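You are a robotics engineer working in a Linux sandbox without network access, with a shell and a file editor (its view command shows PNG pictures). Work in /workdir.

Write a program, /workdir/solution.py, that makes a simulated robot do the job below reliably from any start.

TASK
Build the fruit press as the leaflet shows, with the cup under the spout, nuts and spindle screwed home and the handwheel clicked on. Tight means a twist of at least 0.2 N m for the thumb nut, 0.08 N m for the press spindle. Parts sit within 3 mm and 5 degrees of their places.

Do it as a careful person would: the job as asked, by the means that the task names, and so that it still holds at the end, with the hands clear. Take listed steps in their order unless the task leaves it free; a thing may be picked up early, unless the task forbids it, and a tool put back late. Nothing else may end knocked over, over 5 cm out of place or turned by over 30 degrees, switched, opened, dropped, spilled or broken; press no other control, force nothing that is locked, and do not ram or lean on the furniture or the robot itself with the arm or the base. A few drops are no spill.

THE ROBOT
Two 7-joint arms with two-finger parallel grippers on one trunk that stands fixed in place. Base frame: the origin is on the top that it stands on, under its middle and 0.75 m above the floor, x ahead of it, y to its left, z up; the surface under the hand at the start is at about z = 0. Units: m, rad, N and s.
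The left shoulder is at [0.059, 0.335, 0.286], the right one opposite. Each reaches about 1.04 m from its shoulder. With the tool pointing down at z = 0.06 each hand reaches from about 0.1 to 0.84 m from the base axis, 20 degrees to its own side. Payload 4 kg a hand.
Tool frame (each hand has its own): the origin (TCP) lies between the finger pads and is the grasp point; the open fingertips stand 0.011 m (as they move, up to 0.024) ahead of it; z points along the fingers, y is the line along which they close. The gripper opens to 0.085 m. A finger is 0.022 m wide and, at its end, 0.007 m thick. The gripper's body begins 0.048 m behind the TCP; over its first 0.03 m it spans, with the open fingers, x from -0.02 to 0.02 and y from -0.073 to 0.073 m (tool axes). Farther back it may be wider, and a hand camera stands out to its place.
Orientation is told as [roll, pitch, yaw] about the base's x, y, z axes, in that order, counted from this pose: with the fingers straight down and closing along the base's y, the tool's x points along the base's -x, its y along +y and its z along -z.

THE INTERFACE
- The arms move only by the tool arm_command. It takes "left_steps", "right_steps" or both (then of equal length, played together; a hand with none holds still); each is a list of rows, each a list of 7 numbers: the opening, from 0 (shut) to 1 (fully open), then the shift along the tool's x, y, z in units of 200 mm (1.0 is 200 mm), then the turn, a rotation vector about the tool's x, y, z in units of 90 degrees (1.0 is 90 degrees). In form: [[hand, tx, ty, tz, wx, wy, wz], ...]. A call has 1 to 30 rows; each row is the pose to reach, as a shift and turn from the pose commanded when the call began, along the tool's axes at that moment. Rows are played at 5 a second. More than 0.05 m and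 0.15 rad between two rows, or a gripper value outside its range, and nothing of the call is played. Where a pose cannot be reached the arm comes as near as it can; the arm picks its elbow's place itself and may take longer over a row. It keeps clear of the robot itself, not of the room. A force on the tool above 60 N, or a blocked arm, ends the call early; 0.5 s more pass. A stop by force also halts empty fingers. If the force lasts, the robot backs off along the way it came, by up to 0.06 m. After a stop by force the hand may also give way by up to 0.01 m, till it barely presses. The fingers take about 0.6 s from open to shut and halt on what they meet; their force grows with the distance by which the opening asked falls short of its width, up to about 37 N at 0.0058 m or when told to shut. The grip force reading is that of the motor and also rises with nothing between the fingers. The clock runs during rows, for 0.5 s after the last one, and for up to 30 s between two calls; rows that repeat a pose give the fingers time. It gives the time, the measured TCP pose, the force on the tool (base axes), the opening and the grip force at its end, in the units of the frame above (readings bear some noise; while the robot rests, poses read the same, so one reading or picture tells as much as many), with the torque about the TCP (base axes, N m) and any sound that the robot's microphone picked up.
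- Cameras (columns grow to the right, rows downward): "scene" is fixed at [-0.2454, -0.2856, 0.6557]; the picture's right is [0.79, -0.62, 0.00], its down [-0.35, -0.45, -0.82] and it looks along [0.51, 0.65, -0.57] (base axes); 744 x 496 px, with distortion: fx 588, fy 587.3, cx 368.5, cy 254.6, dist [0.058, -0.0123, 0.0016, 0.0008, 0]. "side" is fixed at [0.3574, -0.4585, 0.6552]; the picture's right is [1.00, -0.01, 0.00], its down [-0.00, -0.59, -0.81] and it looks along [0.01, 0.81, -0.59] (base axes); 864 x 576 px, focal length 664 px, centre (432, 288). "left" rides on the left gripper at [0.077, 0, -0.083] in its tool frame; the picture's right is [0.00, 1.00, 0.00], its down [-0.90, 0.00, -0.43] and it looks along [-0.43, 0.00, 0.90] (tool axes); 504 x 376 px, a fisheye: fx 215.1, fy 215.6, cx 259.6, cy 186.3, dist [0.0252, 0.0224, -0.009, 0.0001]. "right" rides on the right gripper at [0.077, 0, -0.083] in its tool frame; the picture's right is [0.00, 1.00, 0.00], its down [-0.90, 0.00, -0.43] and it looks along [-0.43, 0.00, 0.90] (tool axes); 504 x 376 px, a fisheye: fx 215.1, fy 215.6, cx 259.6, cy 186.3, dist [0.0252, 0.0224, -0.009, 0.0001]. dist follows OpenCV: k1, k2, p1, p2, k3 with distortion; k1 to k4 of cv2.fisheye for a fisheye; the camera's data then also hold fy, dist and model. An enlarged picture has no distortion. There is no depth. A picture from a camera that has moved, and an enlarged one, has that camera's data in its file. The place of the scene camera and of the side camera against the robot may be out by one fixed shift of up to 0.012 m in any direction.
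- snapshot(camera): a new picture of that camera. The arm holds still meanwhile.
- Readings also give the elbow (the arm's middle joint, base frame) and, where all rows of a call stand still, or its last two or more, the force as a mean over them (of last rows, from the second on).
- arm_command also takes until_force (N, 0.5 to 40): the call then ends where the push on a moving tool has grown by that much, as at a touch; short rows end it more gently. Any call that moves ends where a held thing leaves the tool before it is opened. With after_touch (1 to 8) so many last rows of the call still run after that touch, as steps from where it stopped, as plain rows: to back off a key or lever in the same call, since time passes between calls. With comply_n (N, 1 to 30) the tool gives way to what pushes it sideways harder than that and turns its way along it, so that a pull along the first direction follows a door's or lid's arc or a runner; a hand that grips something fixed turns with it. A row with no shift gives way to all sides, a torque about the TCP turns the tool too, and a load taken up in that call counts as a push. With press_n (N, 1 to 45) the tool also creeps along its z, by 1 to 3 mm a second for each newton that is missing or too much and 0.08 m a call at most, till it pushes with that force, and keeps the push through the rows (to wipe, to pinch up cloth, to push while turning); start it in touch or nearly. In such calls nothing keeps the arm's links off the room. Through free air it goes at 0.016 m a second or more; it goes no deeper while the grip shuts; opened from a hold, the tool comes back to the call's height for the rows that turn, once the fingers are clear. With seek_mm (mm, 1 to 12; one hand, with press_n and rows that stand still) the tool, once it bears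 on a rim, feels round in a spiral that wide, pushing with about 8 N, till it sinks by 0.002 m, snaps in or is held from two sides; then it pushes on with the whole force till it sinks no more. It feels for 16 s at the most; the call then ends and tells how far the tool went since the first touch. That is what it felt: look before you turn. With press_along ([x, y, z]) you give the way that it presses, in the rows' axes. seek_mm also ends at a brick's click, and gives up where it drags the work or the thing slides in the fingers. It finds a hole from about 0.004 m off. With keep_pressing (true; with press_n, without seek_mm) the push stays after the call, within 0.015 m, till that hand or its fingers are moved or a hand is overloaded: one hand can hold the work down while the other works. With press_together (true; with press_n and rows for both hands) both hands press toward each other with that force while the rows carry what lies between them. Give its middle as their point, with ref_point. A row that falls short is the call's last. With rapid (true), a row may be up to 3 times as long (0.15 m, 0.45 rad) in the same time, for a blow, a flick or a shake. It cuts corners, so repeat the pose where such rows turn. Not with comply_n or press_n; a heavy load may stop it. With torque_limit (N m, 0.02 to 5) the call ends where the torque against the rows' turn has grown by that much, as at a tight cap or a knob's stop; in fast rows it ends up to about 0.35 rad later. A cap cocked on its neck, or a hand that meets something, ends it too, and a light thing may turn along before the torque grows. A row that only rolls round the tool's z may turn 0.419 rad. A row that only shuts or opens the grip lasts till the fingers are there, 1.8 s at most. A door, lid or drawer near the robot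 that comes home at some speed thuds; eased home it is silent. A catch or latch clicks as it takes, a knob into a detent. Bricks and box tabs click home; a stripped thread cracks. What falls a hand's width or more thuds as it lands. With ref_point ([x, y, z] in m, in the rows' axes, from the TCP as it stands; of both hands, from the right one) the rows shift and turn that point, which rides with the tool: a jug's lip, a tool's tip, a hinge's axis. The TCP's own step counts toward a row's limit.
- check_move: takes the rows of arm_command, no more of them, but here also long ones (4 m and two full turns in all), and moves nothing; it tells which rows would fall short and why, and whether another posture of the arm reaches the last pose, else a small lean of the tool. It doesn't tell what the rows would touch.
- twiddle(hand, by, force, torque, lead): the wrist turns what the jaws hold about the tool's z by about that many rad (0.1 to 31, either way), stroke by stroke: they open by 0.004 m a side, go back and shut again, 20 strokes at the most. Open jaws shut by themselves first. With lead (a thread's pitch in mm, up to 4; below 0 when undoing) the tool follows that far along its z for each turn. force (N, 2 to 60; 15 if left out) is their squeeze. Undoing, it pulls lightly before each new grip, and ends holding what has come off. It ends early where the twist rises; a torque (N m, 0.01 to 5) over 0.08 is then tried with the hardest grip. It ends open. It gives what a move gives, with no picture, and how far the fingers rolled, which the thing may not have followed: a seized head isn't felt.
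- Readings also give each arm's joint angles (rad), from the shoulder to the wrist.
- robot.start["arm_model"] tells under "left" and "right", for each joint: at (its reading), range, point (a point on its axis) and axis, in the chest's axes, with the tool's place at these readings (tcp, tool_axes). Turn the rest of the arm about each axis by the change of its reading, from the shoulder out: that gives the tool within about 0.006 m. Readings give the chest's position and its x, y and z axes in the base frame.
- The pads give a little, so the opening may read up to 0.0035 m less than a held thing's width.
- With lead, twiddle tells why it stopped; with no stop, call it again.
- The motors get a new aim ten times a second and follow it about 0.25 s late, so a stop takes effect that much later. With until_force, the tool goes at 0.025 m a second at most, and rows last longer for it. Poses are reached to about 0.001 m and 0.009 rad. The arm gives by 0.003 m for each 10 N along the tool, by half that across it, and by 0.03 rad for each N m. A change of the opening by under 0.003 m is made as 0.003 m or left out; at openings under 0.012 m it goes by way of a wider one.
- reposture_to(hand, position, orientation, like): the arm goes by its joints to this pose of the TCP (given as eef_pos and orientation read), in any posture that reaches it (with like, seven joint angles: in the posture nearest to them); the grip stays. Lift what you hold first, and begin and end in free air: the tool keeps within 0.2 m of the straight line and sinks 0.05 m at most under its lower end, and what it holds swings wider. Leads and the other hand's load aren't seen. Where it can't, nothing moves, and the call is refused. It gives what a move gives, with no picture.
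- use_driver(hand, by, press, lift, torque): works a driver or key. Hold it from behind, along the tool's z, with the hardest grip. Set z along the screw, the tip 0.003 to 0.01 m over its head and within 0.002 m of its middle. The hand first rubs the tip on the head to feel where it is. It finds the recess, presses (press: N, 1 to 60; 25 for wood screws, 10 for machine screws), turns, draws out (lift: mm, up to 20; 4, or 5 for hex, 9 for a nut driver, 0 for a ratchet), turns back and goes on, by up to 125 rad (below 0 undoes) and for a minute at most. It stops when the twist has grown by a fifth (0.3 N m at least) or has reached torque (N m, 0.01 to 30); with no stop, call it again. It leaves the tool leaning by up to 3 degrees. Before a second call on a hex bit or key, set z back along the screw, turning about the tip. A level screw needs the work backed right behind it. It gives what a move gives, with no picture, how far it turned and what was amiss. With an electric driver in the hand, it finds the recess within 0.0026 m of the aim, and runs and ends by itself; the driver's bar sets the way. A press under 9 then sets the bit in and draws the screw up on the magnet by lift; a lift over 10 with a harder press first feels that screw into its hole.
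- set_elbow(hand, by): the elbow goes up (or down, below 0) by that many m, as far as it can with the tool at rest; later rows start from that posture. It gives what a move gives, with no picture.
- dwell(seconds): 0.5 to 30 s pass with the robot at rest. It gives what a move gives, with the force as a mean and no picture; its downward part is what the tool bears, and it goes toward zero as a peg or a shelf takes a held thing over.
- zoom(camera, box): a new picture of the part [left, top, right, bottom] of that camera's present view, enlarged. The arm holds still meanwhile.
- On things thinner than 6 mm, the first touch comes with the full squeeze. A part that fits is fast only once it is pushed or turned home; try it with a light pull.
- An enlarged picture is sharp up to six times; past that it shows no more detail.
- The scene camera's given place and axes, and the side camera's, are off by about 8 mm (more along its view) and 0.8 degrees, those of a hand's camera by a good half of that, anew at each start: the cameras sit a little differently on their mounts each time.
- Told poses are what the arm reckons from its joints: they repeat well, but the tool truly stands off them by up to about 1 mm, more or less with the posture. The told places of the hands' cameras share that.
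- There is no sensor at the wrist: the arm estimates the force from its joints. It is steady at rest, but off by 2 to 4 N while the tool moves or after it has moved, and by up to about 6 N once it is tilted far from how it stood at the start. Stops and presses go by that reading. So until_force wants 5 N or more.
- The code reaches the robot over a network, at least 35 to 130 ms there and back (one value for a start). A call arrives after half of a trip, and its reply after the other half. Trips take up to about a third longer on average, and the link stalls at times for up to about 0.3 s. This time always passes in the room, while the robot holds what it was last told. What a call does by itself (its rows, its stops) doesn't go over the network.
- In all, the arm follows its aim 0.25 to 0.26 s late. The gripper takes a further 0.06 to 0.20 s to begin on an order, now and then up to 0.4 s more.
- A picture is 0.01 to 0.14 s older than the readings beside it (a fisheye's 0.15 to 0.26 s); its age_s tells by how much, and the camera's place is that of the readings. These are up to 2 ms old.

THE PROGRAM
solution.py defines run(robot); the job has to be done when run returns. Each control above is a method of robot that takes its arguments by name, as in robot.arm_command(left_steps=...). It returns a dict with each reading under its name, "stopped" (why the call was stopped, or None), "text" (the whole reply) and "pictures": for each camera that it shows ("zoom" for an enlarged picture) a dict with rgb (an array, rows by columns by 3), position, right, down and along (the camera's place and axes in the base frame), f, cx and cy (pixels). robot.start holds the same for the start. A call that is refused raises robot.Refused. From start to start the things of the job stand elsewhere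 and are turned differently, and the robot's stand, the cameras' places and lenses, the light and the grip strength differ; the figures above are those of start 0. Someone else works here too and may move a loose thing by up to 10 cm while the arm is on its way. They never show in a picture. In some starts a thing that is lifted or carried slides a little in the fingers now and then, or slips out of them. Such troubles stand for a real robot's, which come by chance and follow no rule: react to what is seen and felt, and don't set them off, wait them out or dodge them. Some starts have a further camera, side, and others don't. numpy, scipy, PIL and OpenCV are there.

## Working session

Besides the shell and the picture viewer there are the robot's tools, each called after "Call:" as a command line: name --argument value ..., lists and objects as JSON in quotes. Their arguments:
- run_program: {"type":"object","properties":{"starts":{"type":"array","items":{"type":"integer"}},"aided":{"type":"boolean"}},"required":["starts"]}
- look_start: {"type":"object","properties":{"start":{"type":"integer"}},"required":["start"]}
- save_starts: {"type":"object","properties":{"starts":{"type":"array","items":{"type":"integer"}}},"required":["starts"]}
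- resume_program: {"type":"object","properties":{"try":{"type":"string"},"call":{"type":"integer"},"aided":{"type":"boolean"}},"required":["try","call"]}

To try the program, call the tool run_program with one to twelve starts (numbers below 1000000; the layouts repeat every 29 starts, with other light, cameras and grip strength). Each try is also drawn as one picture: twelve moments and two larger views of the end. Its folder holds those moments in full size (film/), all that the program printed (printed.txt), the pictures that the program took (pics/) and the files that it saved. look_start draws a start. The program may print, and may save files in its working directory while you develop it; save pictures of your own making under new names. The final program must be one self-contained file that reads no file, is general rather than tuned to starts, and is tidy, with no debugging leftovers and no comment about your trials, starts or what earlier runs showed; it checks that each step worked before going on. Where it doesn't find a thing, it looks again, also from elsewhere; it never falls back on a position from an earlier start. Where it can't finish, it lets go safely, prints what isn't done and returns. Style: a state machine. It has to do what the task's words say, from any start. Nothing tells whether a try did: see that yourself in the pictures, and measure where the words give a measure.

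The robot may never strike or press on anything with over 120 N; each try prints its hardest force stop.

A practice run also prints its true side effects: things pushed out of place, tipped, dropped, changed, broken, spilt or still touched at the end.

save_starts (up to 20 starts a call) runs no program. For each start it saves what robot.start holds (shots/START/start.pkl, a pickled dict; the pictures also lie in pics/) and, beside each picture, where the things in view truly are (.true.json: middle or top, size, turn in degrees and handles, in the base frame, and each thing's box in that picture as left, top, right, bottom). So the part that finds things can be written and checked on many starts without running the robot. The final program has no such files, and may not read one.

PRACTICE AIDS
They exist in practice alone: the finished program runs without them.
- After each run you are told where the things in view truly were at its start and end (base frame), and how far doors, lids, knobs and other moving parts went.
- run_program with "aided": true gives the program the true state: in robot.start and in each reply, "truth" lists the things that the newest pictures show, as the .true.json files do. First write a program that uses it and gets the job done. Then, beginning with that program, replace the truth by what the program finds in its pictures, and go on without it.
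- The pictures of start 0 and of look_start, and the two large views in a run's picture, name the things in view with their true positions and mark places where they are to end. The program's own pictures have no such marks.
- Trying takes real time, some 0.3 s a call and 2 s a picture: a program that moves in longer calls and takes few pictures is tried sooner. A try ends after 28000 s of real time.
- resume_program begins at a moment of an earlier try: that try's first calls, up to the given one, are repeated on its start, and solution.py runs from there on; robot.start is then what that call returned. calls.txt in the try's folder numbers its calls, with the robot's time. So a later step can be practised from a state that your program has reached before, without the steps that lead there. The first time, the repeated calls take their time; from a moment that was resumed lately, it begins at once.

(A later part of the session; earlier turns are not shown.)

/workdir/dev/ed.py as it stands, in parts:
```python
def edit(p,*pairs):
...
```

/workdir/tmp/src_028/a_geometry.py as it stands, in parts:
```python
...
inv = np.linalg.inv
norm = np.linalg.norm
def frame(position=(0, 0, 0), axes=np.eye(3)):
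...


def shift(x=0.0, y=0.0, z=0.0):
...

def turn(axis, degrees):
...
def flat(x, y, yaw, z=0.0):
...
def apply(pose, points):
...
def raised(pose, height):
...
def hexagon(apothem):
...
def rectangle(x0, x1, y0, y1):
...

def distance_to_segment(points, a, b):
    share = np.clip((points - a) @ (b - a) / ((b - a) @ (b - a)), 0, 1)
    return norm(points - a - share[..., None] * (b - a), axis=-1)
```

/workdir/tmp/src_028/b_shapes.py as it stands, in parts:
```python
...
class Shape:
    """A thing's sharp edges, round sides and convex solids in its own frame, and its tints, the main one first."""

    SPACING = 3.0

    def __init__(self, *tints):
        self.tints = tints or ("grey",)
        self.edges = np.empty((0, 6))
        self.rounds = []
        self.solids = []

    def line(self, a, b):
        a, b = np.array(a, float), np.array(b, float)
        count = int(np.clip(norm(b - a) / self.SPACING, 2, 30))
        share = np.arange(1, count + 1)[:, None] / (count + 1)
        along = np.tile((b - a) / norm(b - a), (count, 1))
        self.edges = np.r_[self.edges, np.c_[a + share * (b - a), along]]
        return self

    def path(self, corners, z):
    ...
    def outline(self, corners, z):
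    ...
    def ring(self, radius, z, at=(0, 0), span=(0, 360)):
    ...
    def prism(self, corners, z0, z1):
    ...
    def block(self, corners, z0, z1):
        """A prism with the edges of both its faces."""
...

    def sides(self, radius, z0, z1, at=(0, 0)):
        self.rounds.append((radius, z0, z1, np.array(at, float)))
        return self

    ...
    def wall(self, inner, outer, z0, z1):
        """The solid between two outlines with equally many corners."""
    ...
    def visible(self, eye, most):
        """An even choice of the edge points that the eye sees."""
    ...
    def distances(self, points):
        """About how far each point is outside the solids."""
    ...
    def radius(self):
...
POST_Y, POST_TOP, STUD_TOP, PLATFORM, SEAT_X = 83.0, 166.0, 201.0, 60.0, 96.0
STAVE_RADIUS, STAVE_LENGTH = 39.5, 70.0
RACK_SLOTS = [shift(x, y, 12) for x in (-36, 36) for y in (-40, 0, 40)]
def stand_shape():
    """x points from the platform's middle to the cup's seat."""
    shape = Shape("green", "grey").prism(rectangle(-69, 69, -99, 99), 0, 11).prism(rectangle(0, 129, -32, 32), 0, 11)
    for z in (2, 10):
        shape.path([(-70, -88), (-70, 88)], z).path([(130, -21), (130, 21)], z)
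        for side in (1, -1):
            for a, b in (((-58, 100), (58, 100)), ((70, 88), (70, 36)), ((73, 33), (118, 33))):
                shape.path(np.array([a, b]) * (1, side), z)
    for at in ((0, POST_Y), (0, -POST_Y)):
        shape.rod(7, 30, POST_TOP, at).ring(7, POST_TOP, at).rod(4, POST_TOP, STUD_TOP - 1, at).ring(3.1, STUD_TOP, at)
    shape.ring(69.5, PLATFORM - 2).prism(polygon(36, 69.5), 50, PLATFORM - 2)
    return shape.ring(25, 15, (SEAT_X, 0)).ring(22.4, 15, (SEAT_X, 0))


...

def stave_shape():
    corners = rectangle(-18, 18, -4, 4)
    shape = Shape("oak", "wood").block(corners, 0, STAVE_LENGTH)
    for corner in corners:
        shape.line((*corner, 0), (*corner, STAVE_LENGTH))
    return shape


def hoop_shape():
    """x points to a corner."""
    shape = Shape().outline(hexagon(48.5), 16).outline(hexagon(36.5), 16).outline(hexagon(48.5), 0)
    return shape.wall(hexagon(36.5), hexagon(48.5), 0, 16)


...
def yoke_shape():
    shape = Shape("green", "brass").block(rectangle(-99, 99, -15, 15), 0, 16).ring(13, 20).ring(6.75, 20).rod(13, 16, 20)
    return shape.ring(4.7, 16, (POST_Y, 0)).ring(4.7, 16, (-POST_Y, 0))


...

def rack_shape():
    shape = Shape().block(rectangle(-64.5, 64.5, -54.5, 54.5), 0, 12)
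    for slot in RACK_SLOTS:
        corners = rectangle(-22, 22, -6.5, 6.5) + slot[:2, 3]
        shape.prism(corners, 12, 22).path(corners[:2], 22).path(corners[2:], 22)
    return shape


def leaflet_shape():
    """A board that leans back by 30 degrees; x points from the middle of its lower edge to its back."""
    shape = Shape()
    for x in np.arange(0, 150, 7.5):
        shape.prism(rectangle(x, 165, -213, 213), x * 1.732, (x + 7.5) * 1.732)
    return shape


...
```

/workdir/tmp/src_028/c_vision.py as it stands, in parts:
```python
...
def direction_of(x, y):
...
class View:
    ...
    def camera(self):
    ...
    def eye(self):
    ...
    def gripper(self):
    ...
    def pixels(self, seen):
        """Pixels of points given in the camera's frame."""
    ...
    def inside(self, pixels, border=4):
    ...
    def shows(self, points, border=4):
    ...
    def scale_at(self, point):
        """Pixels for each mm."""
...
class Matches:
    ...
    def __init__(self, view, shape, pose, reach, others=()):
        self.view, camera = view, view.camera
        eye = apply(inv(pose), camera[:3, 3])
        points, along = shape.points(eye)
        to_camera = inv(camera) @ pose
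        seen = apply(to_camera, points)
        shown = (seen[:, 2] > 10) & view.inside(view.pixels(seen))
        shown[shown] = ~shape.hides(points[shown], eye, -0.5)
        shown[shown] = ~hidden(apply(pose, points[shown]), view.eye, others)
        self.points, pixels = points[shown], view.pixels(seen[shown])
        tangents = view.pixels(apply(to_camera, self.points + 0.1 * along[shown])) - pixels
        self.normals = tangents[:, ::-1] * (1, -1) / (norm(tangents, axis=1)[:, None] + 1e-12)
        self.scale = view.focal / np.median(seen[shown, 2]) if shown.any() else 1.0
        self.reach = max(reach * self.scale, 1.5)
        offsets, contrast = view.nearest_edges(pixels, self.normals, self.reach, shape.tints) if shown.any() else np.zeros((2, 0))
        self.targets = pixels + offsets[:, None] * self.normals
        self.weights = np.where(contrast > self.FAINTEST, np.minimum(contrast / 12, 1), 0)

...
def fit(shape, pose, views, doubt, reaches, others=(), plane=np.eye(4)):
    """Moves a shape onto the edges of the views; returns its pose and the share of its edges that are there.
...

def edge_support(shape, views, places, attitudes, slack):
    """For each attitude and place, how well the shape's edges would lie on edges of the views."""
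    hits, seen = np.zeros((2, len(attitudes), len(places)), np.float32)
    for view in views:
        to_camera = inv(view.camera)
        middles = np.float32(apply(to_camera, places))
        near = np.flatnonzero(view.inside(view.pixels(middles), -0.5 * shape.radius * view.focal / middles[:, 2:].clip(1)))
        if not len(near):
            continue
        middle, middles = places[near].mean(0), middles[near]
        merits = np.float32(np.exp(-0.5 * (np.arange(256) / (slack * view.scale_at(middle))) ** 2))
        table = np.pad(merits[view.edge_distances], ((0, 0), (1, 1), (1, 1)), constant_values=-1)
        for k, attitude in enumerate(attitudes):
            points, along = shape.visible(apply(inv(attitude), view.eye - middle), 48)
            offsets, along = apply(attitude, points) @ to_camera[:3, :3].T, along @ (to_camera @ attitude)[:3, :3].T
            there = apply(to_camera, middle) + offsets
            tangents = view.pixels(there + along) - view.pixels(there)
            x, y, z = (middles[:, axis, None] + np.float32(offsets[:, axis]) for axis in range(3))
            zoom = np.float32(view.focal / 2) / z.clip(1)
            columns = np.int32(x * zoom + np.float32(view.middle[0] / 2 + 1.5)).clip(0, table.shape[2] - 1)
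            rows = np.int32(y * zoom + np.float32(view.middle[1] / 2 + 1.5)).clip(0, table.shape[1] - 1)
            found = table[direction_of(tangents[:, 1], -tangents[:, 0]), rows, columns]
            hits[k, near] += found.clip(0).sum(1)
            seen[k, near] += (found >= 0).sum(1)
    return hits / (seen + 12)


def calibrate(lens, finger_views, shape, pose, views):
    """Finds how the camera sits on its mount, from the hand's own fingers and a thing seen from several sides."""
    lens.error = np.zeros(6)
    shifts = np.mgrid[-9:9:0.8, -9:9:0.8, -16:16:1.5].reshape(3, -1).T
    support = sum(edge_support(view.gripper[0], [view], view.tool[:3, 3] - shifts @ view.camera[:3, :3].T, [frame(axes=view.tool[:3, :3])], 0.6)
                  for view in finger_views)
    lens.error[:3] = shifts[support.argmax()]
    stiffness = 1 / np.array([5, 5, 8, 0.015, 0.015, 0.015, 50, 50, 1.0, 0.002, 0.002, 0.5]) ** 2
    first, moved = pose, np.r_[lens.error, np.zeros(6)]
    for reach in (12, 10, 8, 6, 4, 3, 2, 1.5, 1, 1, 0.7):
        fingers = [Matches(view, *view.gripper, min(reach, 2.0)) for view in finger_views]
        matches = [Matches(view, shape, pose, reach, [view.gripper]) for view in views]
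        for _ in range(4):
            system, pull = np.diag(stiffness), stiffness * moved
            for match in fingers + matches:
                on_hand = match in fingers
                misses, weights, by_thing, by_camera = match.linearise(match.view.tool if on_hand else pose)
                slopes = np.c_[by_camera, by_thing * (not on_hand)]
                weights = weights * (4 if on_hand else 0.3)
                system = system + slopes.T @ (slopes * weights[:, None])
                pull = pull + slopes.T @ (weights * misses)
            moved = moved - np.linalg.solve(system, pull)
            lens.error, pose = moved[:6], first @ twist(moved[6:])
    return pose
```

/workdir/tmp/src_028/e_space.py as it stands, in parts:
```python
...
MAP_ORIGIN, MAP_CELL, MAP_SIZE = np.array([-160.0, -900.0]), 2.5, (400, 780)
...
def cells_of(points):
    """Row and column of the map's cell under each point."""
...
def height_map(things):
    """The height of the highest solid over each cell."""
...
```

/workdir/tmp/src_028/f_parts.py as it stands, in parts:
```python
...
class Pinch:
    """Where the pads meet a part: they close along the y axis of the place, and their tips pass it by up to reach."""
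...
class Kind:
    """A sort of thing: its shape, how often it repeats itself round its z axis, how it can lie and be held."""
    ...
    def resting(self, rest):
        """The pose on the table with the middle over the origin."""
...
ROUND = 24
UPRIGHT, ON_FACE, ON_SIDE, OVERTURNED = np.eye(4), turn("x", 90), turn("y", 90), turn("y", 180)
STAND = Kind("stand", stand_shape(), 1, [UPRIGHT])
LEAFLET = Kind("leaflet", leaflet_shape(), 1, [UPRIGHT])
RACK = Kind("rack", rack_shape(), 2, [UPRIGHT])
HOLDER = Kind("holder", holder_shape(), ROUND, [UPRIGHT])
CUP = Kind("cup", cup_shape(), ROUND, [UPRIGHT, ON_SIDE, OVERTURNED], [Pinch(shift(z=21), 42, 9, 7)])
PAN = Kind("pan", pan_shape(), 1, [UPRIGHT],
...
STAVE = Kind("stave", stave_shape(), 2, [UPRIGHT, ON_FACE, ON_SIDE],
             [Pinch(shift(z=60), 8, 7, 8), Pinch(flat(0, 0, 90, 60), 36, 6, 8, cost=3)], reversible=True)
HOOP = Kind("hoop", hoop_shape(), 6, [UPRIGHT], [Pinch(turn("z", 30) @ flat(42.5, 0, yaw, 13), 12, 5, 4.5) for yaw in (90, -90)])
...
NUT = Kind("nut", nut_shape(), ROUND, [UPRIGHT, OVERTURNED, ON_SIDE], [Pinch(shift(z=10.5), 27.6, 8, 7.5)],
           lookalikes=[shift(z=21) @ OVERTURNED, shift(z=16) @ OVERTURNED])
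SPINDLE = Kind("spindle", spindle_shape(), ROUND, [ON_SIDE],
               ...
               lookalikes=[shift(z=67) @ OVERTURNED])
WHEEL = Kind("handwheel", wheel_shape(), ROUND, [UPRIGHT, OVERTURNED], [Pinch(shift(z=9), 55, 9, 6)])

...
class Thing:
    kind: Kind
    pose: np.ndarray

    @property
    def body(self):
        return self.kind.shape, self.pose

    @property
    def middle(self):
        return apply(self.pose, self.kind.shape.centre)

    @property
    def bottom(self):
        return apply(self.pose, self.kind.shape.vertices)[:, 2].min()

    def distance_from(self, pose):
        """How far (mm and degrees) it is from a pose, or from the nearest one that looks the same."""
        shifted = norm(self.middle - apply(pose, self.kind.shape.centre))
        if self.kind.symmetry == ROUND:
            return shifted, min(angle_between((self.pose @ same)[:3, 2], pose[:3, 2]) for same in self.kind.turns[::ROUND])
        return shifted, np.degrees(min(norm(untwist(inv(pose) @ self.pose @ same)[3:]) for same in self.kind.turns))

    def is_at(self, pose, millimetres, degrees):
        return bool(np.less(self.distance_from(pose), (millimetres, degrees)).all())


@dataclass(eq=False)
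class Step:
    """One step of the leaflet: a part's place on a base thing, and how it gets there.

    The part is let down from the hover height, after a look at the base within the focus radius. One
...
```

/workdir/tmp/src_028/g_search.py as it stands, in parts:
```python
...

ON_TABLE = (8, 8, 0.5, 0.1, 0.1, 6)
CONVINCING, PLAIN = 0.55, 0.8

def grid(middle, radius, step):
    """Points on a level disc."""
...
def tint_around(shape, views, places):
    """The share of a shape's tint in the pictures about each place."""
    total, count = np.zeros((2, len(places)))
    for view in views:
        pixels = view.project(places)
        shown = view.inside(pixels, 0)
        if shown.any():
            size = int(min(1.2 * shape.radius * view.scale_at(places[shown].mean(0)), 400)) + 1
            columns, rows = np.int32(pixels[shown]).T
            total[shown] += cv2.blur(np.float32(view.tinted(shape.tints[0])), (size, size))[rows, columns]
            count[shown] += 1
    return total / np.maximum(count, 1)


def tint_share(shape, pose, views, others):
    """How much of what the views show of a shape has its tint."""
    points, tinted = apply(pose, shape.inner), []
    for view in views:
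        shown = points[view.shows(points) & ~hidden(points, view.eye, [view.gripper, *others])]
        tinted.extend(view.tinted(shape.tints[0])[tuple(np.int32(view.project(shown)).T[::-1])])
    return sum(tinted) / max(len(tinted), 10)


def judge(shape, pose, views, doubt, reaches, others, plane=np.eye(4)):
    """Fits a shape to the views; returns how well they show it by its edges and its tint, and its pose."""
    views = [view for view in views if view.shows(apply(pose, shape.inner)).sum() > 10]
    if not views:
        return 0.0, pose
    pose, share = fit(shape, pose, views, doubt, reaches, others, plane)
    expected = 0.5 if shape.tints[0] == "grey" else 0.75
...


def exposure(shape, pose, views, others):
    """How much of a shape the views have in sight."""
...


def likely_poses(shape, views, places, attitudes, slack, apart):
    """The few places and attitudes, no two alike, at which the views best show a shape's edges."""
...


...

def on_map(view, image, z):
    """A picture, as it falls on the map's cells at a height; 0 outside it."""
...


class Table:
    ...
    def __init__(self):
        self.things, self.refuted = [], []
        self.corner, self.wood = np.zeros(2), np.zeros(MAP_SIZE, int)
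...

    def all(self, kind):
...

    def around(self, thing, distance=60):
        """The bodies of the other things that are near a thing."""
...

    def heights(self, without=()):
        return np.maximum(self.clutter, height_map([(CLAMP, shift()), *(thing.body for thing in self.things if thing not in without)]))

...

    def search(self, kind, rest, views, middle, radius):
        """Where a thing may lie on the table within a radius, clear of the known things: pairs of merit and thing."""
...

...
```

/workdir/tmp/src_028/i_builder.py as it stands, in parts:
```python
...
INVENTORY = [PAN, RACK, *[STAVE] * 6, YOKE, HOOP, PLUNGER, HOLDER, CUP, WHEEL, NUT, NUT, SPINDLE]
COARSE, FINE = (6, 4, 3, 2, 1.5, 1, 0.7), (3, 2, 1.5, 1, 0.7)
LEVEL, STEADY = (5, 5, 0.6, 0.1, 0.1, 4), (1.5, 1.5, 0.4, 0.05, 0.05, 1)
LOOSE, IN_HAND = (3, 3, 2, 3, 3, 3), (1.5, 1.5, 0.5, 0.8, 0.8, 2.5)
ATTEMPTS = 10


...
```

```bash
cd /workdir/dev; python3 - <<'EOF'
from ed import edit
edit('src/a_geometry.py',
('def distance_to_segment','''def attitudes_of(step, period):
    """Turns in all directions, about step degrees apart, of a thing that repeats itself round z with a period."""
    found = []
    for lean in np.linspace(0, 180, int(180 / step) + 2):
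        for roll in np.linspace(0, period, int(period / step * abs(np.sin(np.radians(lean)))) + 1, endpoint=False):
            found += [turn("z", yaw) @ turn("y", lean) @ turn("z", roll) for yaw in np.arange(0, 360, step)]
    return found


def distance_to_segment'''))
edit('src/b_shapes.py',
('''in its own frame, and its tints, the main one first."""''','''in its own frame, its tints, and those of its small parts."""'''),
('''    def __init__(self, *tints):
        self.tints = tints or ("grey",)
''','''    def __init__(self, *tints, trim=None):
        self.tints, self.trim = tints or ("grey",), trim
'''),
('np.clip(norm(b - a) / self.SPACING, 2, 30)','np.clip(norm(b - a) / self.SPACING, 4, 30)'),
('Shape("green", "grey")','Shape("green", trim="grey")'),
('Shape("green", "brass")','Shape("green", trim="brass")'),
(('def stave_shape','def hoop_shape'),'''def stave_shape():
    return Shape("oak", trim="wood").box(rectangle(-18, 18, -4, 4), 0, STAVE_LENGTH)


'''),
('''    def sides(self''','''    def box(self, corners, z0, z1):
        """A prism with all its edges."""
        for corner in corners:
            self.line((*corner, z0), (*corner, z1))
        return self.block(corners, z0, z1)

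    def sides(self'''),
('''.outline(hexagon(48.5), 0)
    return shape.wall(hexagon(36.5), hexagon(48.5), 0, 16)''','''.outline(hexagon(48.5), 0)
    return shape.outline(hexagon(44.3), 0).wall(hexagon(36.5), hexagon(48.5), 0, 16)'''),
('''    return shape.ring(4.7, 16, (POST_Y, 0)).ring(4.7, 16, (-POST_Y, 0))''','''    for z in (0, 16):
        shape.ring(4.7, z, (POST_Y, 0)).ring(4.7, z, (-POST_Y, 0))
    return shape'''),
(('def rack_shape','def leaflet_shape'),'''def rack_shape(filled):
    shape = Shape("grey", *["oak"] * filled).block(rectangle(-64.5, 64.5, -54.5, 54.5), 0, 12)
    for slot in RACK_SLOTS:
        corners = rectangle(-22, 22, -6.5, 6.5) + slot[:2, 3]
        shape.prism(corners, 12, 22).path(corners[:2], 22).path(corners[2:], 22)
        if filled:
            shape.box(rectangle(-18, 18, -4, 4) + slot[:2, 3], 12, 12 + STAVE_LENGTH)
    return shape


'''))
edit('src/c_vision.py',
('self.reach, shape.tints)','self.reach, (*shape.tints, shape.trim))'),
(('def edge_support','def calibrate'),'''def edge_support(shape, views, places, attitudes, slack):
    """Yields for each attitude how well the shape's edges would lie on edges of the views at each place."""
    sights = []
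    for view in views:
        to_camera = inv(view.camera)
        middles = np.float32(apply(to_camera, places))
        near = np.flatnonzero(view.inside(view.pixels(middles), -0.5 * shape.radius * view.focal / middles[:, 2:].clip(1)))
        if len(near):
            middle = places[near].mean(0)
            merits = np.float32(np.exp(-0.5 * (np.arange(256) / (slack * view.scale_at(middle))) ** 2))
            table = np.pad(merits[view.edge_distances], ((0, 0), (1, 1), (1, 1)), constant_values=-1)
            sights.append((view, to_camera, near, middle, middles[near], table))
    for attitude in attitudes:
        hits, seen = np.zeros((2, len(places)), np.float32)
        for view, to_camera, near, middle, middles, table in sights:
            points, along = shape.visible(apply(inv(attitude), view.eye - middle), 48)
            offsets, along = apply(attitude, points) @ to_camera[:3, :3].T, along @ (to_camera @ attitude)[:3, :3].T
            there = apply(to_camera, middle) + offsets
            tangents = view.pixels(there + along) - view.pixels(there)
            x, y, z = (middles[:, axis] + np.float32(offsets[:, axis, None]) for axis in range(3))
            zoom = np.float32(view.focal / 2) / z.clip(1)
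            columns = np.int32(x * zoom + np.float32(view.middle[0] / 2 + 1.5)).clip(0, table.shape[2] - 1)
            rows = np.int32(y * zoom + np.float32(view.middle[1] / 2 + 1.5)).clip(0, table.shape[1] - 1)
            layers = np.int32(direction_of(tangents[:, 1:], -tangents[:, :1]))
            found = table.take((layers * table.shape[1] + rows) * table.shape[2] + columns)
            hits[near] += found.clip(0).sum(0)
            seen[near] += (found >= 0).sum(0)
        yield hits / (seen + 12)


'''),
('''    support = sum(edge_support(view.gripper[0], [view], view.tool[:3, 3] - shifts @ view.camera[:3, :3].T, [frame(axes=view.tool[:3, :3])], 0.6)
                  for view in finger_views)
''','''    support = 0
    for view in finger_views:
        places = view.tool[:3, 3] - shifts @ view.camera[:3, :3].T
        support = support + next(edge_support(view.gripper[0], [view], places, [frame(axes=view.tool[:3, :3])], 0.6))
'''))
edit('src/f_parts.py',
('''STAND = Kind("stand", stand_shape(), 1, [UPRIGHT])''','''STAND = Kind("stand", stand_shape(), 1, [UPRIGHT], lookalikes=[turn("z", 180)])'''),
('''RACK = Kind("rack", rack_shape(), 2, [UPRIGHT])''','''RACK = Kind("rack", rack_shape(False), 2, [UPRIGHT])
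FULL_RACK = Kind("rack", rack_shape(True), 2, [UPRIGHT])'''),
('''[Pinch(shift(z=21), 42, 9, 7)])''','''[Pinch(shift(z=21), 42, 9, 7)],
           lookalikes=[shift(z=38.6) @ OVERTURNED])'''),
('''             [Pinch(shift(z=60), 8, 7, 8), Pinch(flat(0, 0, 90, 60), 36, 6, 8, cost=3)], reversible=True)''',
'''             [Pinch(shift(z=60), 8, 7, 8), Pinch(flat(0, 0, 90, 60), 36, 6, 8, cost=3), Pinch(flat(0, 0, 90, 40), 36, 5, 6, cost=8)],
             reversible=True)'''),
('lookalikes=[shift(z=21) @ OVERTURNED, shift(z=16) @ OVERTURNED])','lookalikes=[shift(z=16) @ OVERTURNED])'),
('''[UPRIGHT, OVERTURNED], [Pinch(shift(z=9), 55, 9, 6)])''','''[UPRIGHT, OVERTURNED, ON_SIDE], [Pinch(shift(z=9), 55, 9, 6)],
             lookalikes=[shift(z=18) @ OVERTURNED])'''),
('''    kind: Kind
    pose: np.ndarray

''','''    """A thing on the table, or in its place on another one."""

    kind: Kind
    pose: np.ndarray
    on: "Thing" = None

'''),
('''    def distance_from(self''','''    def rides_on(self, other):
        return self.on is not None and (self.on is other or self.on.rides_on(other))

    def distance_from(self'''),
('''(millimetres, degrees)).all())
''','''(millimetres, degrees)).all())

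    def sits_at(self, pose, perch=0.0):
        """Whether it stands in a place or up to its perch above it; heights are seen less well than the rest."""
        height = self.middle[2] - apply(pose, self.kind.shape.centre)[2]
        return -6 < height < perch + 4.5 and self.is_at(raised(pose, height), 2.8, 4.5)
'''))
edit('src/g_search.py',
('view.tinted(shape.tints[0])), (size','view.tinted(*shape.tints)), (size'),
('tinted.extend(view.tinted(shape.tints[0])','tinted.extend(view.tinted(*shape.tints)'),
(('def judge(','def exposure'),'''def judge(kind, pose, views, doubt, reaches, others, plane=np.eye(4)):
    """Fits a thing to the views; returns how well they show it by its edges and its tint, and its pose.

    Grey things mirror other tints. An underside has few edges, and so has to fit better.
    """
    shape = kind.shape
    views = [view for view in views if view.shows(apply(pose, shape.inner)).sum() > 10]
    if not views:
        return 0.0, pose
    pose, share = fit(shape, pose, views, doubt, reaches, others, plane)
    tinted = tint_share(shape, pose, views, others) / (0.5 if "grey" in shape.tints else 0.75)
    return share * np.sqrt(min(tinted, 1)) - 0.06 * (pose[2, 2] < -0.5 and not kind.reversible), pose


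'''),
(('def likely_poses','def on_map'),'''def likely_poses(shape, views, places, attitudes, slack, apart, most=6):
    """The few places and attitudes, no two alike, at which the views best show a shape's edges."""
    if not len(places):
        return []
    attitudes, shortlist, found = np.array(attitudes), [], []
    for k, support in enumerate(edge_support(shape, views, places, attitudes @ shift(*-shape.centre), slack)):
        shortlist += [(support[at], k, at) for at in np.argsort(-support)[:20 + 2000 // len(attitudes)] if support[at] > 0.4]
    for _, k, at in sorted(shortlist, reverse=True):
        if all(norm(places[at] - place) > apart or (attitudes[k] * attitude).sum() < 2 + 2 * np.cos(np.radians(25)) for place, attitude in found):
            found.append((places[at], attitudes[k]))
            if len(found) == most:
                break
    return [shift(*place) @ attitude @ shift(*-shape.centre) for place, attitude in found]


def poses_near(kind, pose, views, plane, spread):
    """Likely poses of a thing that has shifted by up to the spread and turned a little within a plane."""
    axes, shape = frame(axes=plane[:3, :3]), kind.shape
    spins = kind.symmetry == ROUND and abs(pose[:3, 2] @ plane[:3, 2]) > 0.99
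    angles = [0] if spins else np.linspace(-24, 24, 2 * int(shape.radius / 6) + 3)
    attitudes = [axes @ turn("z", angle) @ axes.T @ frame(axes=pose[:3, :3]) for angle in angles]
    step = 1 + spread / 42
    return likely_poses(shape, views, apply(pose, shape.centre) + apply(axes, grid(0, spread, step)), attitudes, 0.9 * step, 2.7 * step)


'''),
('''        self.things, self.refuted = [], []''','''        self.things, self.lost, self.refuted = [], [], []'''),
(('    def around(self, thing','    def heights'),'''    def around(self, thing, pose):
        """The bodies of the other things that are near a thing, if it stands at a pose with all that it carries."""
        change, middle = pose @ inv(thing.pose), apply(pose, thing.kind.shape.centre)
        others = [Thing(other.kind, change @ other.pose) if other.rides_on(thing) else other for other in self.things if other is not thing]
        return [other.body for other in others if norm((other.middle - middle)[:2]) < other.kind.shape.radius + thing.kind.shape.radius + 60]

    def move(self, thing, pose):
        change = pose @ inv(thing.pose)
        for other in self.things:
            if other is thing or other.rides_on(thing):
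                other.pose = change @ other.pose

    def lose(self, thing):
        self.things.remove(thing)
        self.lost.append(thing)
        thing.on = None

'''),
(('    def search(self, kind',None),'''    def match(self, thing, views, doubt, reaches, plane=np.eye(4), spread=21.0, lookalikes=False):
        """How well the views show a thing at or near its known pose, and where."""
        def rate(pose, reaches):
            return judge(thing.kind, pose, views, doubt, reaches, self.around(thing, pose), plane)

        def better(match, rivals, toll):
            """A rival has to be better by a margin, and by a toll for each mm and degree that it is farther off."""
            return max([match, *rivals], key=lambda rival: rival[0] - 0.04 * (rival is not match) - toll * sum(thing.distance_from(rival[1])))

        match = rate(thing.pose, reaches)
        if match[0] < PLAIN:
            match = better(match, [rate(pose, FINE) for pose in poses_near(thing.kind, thing.pose, views, plane, spread)], 0.17 / spread)
        return better(match, [rate(match[1] @ change, COARSE) for change in thing.kind.lookalikes if lookalikes], 0)

    def rate(self, thing, poses, views, doubt, slack):
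        """Pairs of merit and pose for some guesses at where a lost thing is."""
        found, reaches = [], [reach for reach in (14, 8, 5, 3, 2) if reach < 2.5 * slack]
        for pose in poses:
            others = self.around(thing, pose)
            merit, pose = judge(thing.kind, pose, views, doubt, reaches, others)
            points = apply(pose, thing.kind.shape.inner)
            buried = np.any([points[:, 2] < -2, *(shape.distances(apply(inv(at), points)) < -2 for shape, at in others)], 0).mean()
            found.append((merit * min(exposure(thing.kind.shape, pose, views, others) / 0.7, 1) - buried, pose))
        return found

    def search_table(self, thing, rests, views, middle, radius):
        """Where a thing may lie on the table within a radius."""
        kind, shape, found = thing.kind, thing.kind.shape, []
        slack, taken = float(np.clip(shape.radius / 18, 2.2, 9)), height_map([other.body for other in self.things])
        for rest in rests:
            lying = kind.resting(rest)
            places = grid(np.r_[middle[:2], apply(lying, shape.centre)[2]], radius, 1.3 * slack)
            places = places[(taken[cells_of(places)] == 0) & (places[:, :2] < self.corner - 15).all(1)]
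            fill = (height_map([(shape, lying)])[cells_of(grid(0, 0.68 * shape.radius, 2))] > 0).mean()
            places = places[tint_around(shape, views, places) > 0.45 * fill]
            period = 360 / kind.symmetry if abs(rest[2, 2]) > 0.99 else 360
            yaws = np.linspace(0, period, int(np.radians(period) * shape.radius / (2.4 * slack)) + 1, endpoint=False)
            poses = likely_poses(shape, views, places, [turn("z", yaw) @ rest for yaw in yaws], slack, 7 * slack)
            found += self.rate(thing, poses, views, ON_TABLE, slack)
        return found

    def search_above(self, thing, views, middle, radius):
        """Where a thing may lie, in any attitude, on or against other things within a radius."""
        kind, shape = thing.kind, thing.kind.shape
        slack = float(np.clip(shape.radius / 12, 2.4, 8))
        places = np.concatenate([grid(np.r_[middle[:2], z], radius, 1.4 * slack) for z in np.arange(4, 230, 1.4 * slack)])
        tops = ndimage.maximum_filter(self.heights(), int(2 * shape.radius / MAP_CELL))[cells_of(places)]
        places = places[(tops > 0) & (places[:, 2] < tops + 0.7 * shape.radius)]
        tints = tint_around(shape, views, places)
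        best = np.argsort(-tints)[:40000]
        places = places[best[tints[best] > 0.15]]
        attitudes = [attitude for attitude in attitudes_of(np.degrees(2.6 * slack / shape.radius), 360 / kind.symmetry)
                     if attitude[2, 2] > -0.1 or not kind.reversible]
        return self.rate(thing, likely_poses(shape, views, places, attitudes, slack, 3 * slack, 20), views, ANYHOW, slack)

    def trust(self, thing, match):
        """A match counts for less each time that a closer look has refuted it."""
        return match[0] - 0.12 * sum(other.kind is thing.kind and other.is_at(match[1], 8, 20) for other in self.refuted)

    def adopt(self, thing, matches):
        """Gives a lost thing the pose of its best match, if that convinces; returns whether it does."""
        best = max(matches, key=lambda match: self.trust(thing, match), default=None)
        if not best or self.trust(thing, best) < CONVINCING:
            return False
        thing.pose = best[1]
        self.lost.remove(thing)
        self.things.append(thing)
        return True

    def find(self, thing, views, middle, radius):
        """Looks for a lost thing in some views of one place."""
        matches = self.search_table(thing, thing.kind.rests, views, middle, radius)
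        if thing.kind.pinches and all(self.trust(thing, match) < PLAIN for match in matches):
            matches += self.search_above(thing, views, middle, radius)
        return self.adopt(thing, matches)

    def review(self, views):
        """Checks the things in sight: one that is not in the kit is followed where it went, a part that has moved is lost."""
        for thing in self.things[:]:
            if thing.kind is not LEAFLET and exposure(*thing.body, views, self.around(thing, thing.pose)) > 0.25:
                fixture = not thing.kind.pinches
                merit, pose = self.match(thing, views, LEVEL if fixture else LOOSE, COARSE, spread=110 if fixture else 4)
                if fixture and merit > CONVINCING and not thing.is_at(pose, 3.5, 3):
                    self.move(thing, pose)
                elif not fixture and (merit < CONVINCING or not thing.is_at(pose, 4, 5)):
                    self.lose(thing)
                    self.refuted.append(Thing(*[thing.kind, thing.pose]))
'''),
('''ON_TABLE = (8, 8, 0.5, 0.1, 0.1, 6)
''','''COARSE, FINE = (6, 4, 3, 2, 1.5, 1, 0.7), (3, 2, 1.5, 1, 0.7)
ANYHOW, ON_TABLE, LOOSE = (6, 6, 6, 10, 10, 10), (8, 8, 0.5, 0.1, 0.1, 6), (3, 3, 2, 3, 3, 3)
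LEVEL, STEADY, SEATED = (5, 5, 0.5, 0.1, 0.1, 4), (1.5, 1.5, 0.1, 0.03, 0.03, 1), (3, 3, 0.8, 3, 3, 3)
IN_HAND = (1.5, 1.5, 0.5, 0.8, 0.8, 2.5)
'''),
('Thing(*[thing.kind, thing.pose])','Thing(thing.kind, thing.pose)'),
('one that is not in the kit is followed where it went, a part that has moved is lost','a fixture is followed where it went, a part that has moved is lost'))
EOF
```

```text
(no output)
```

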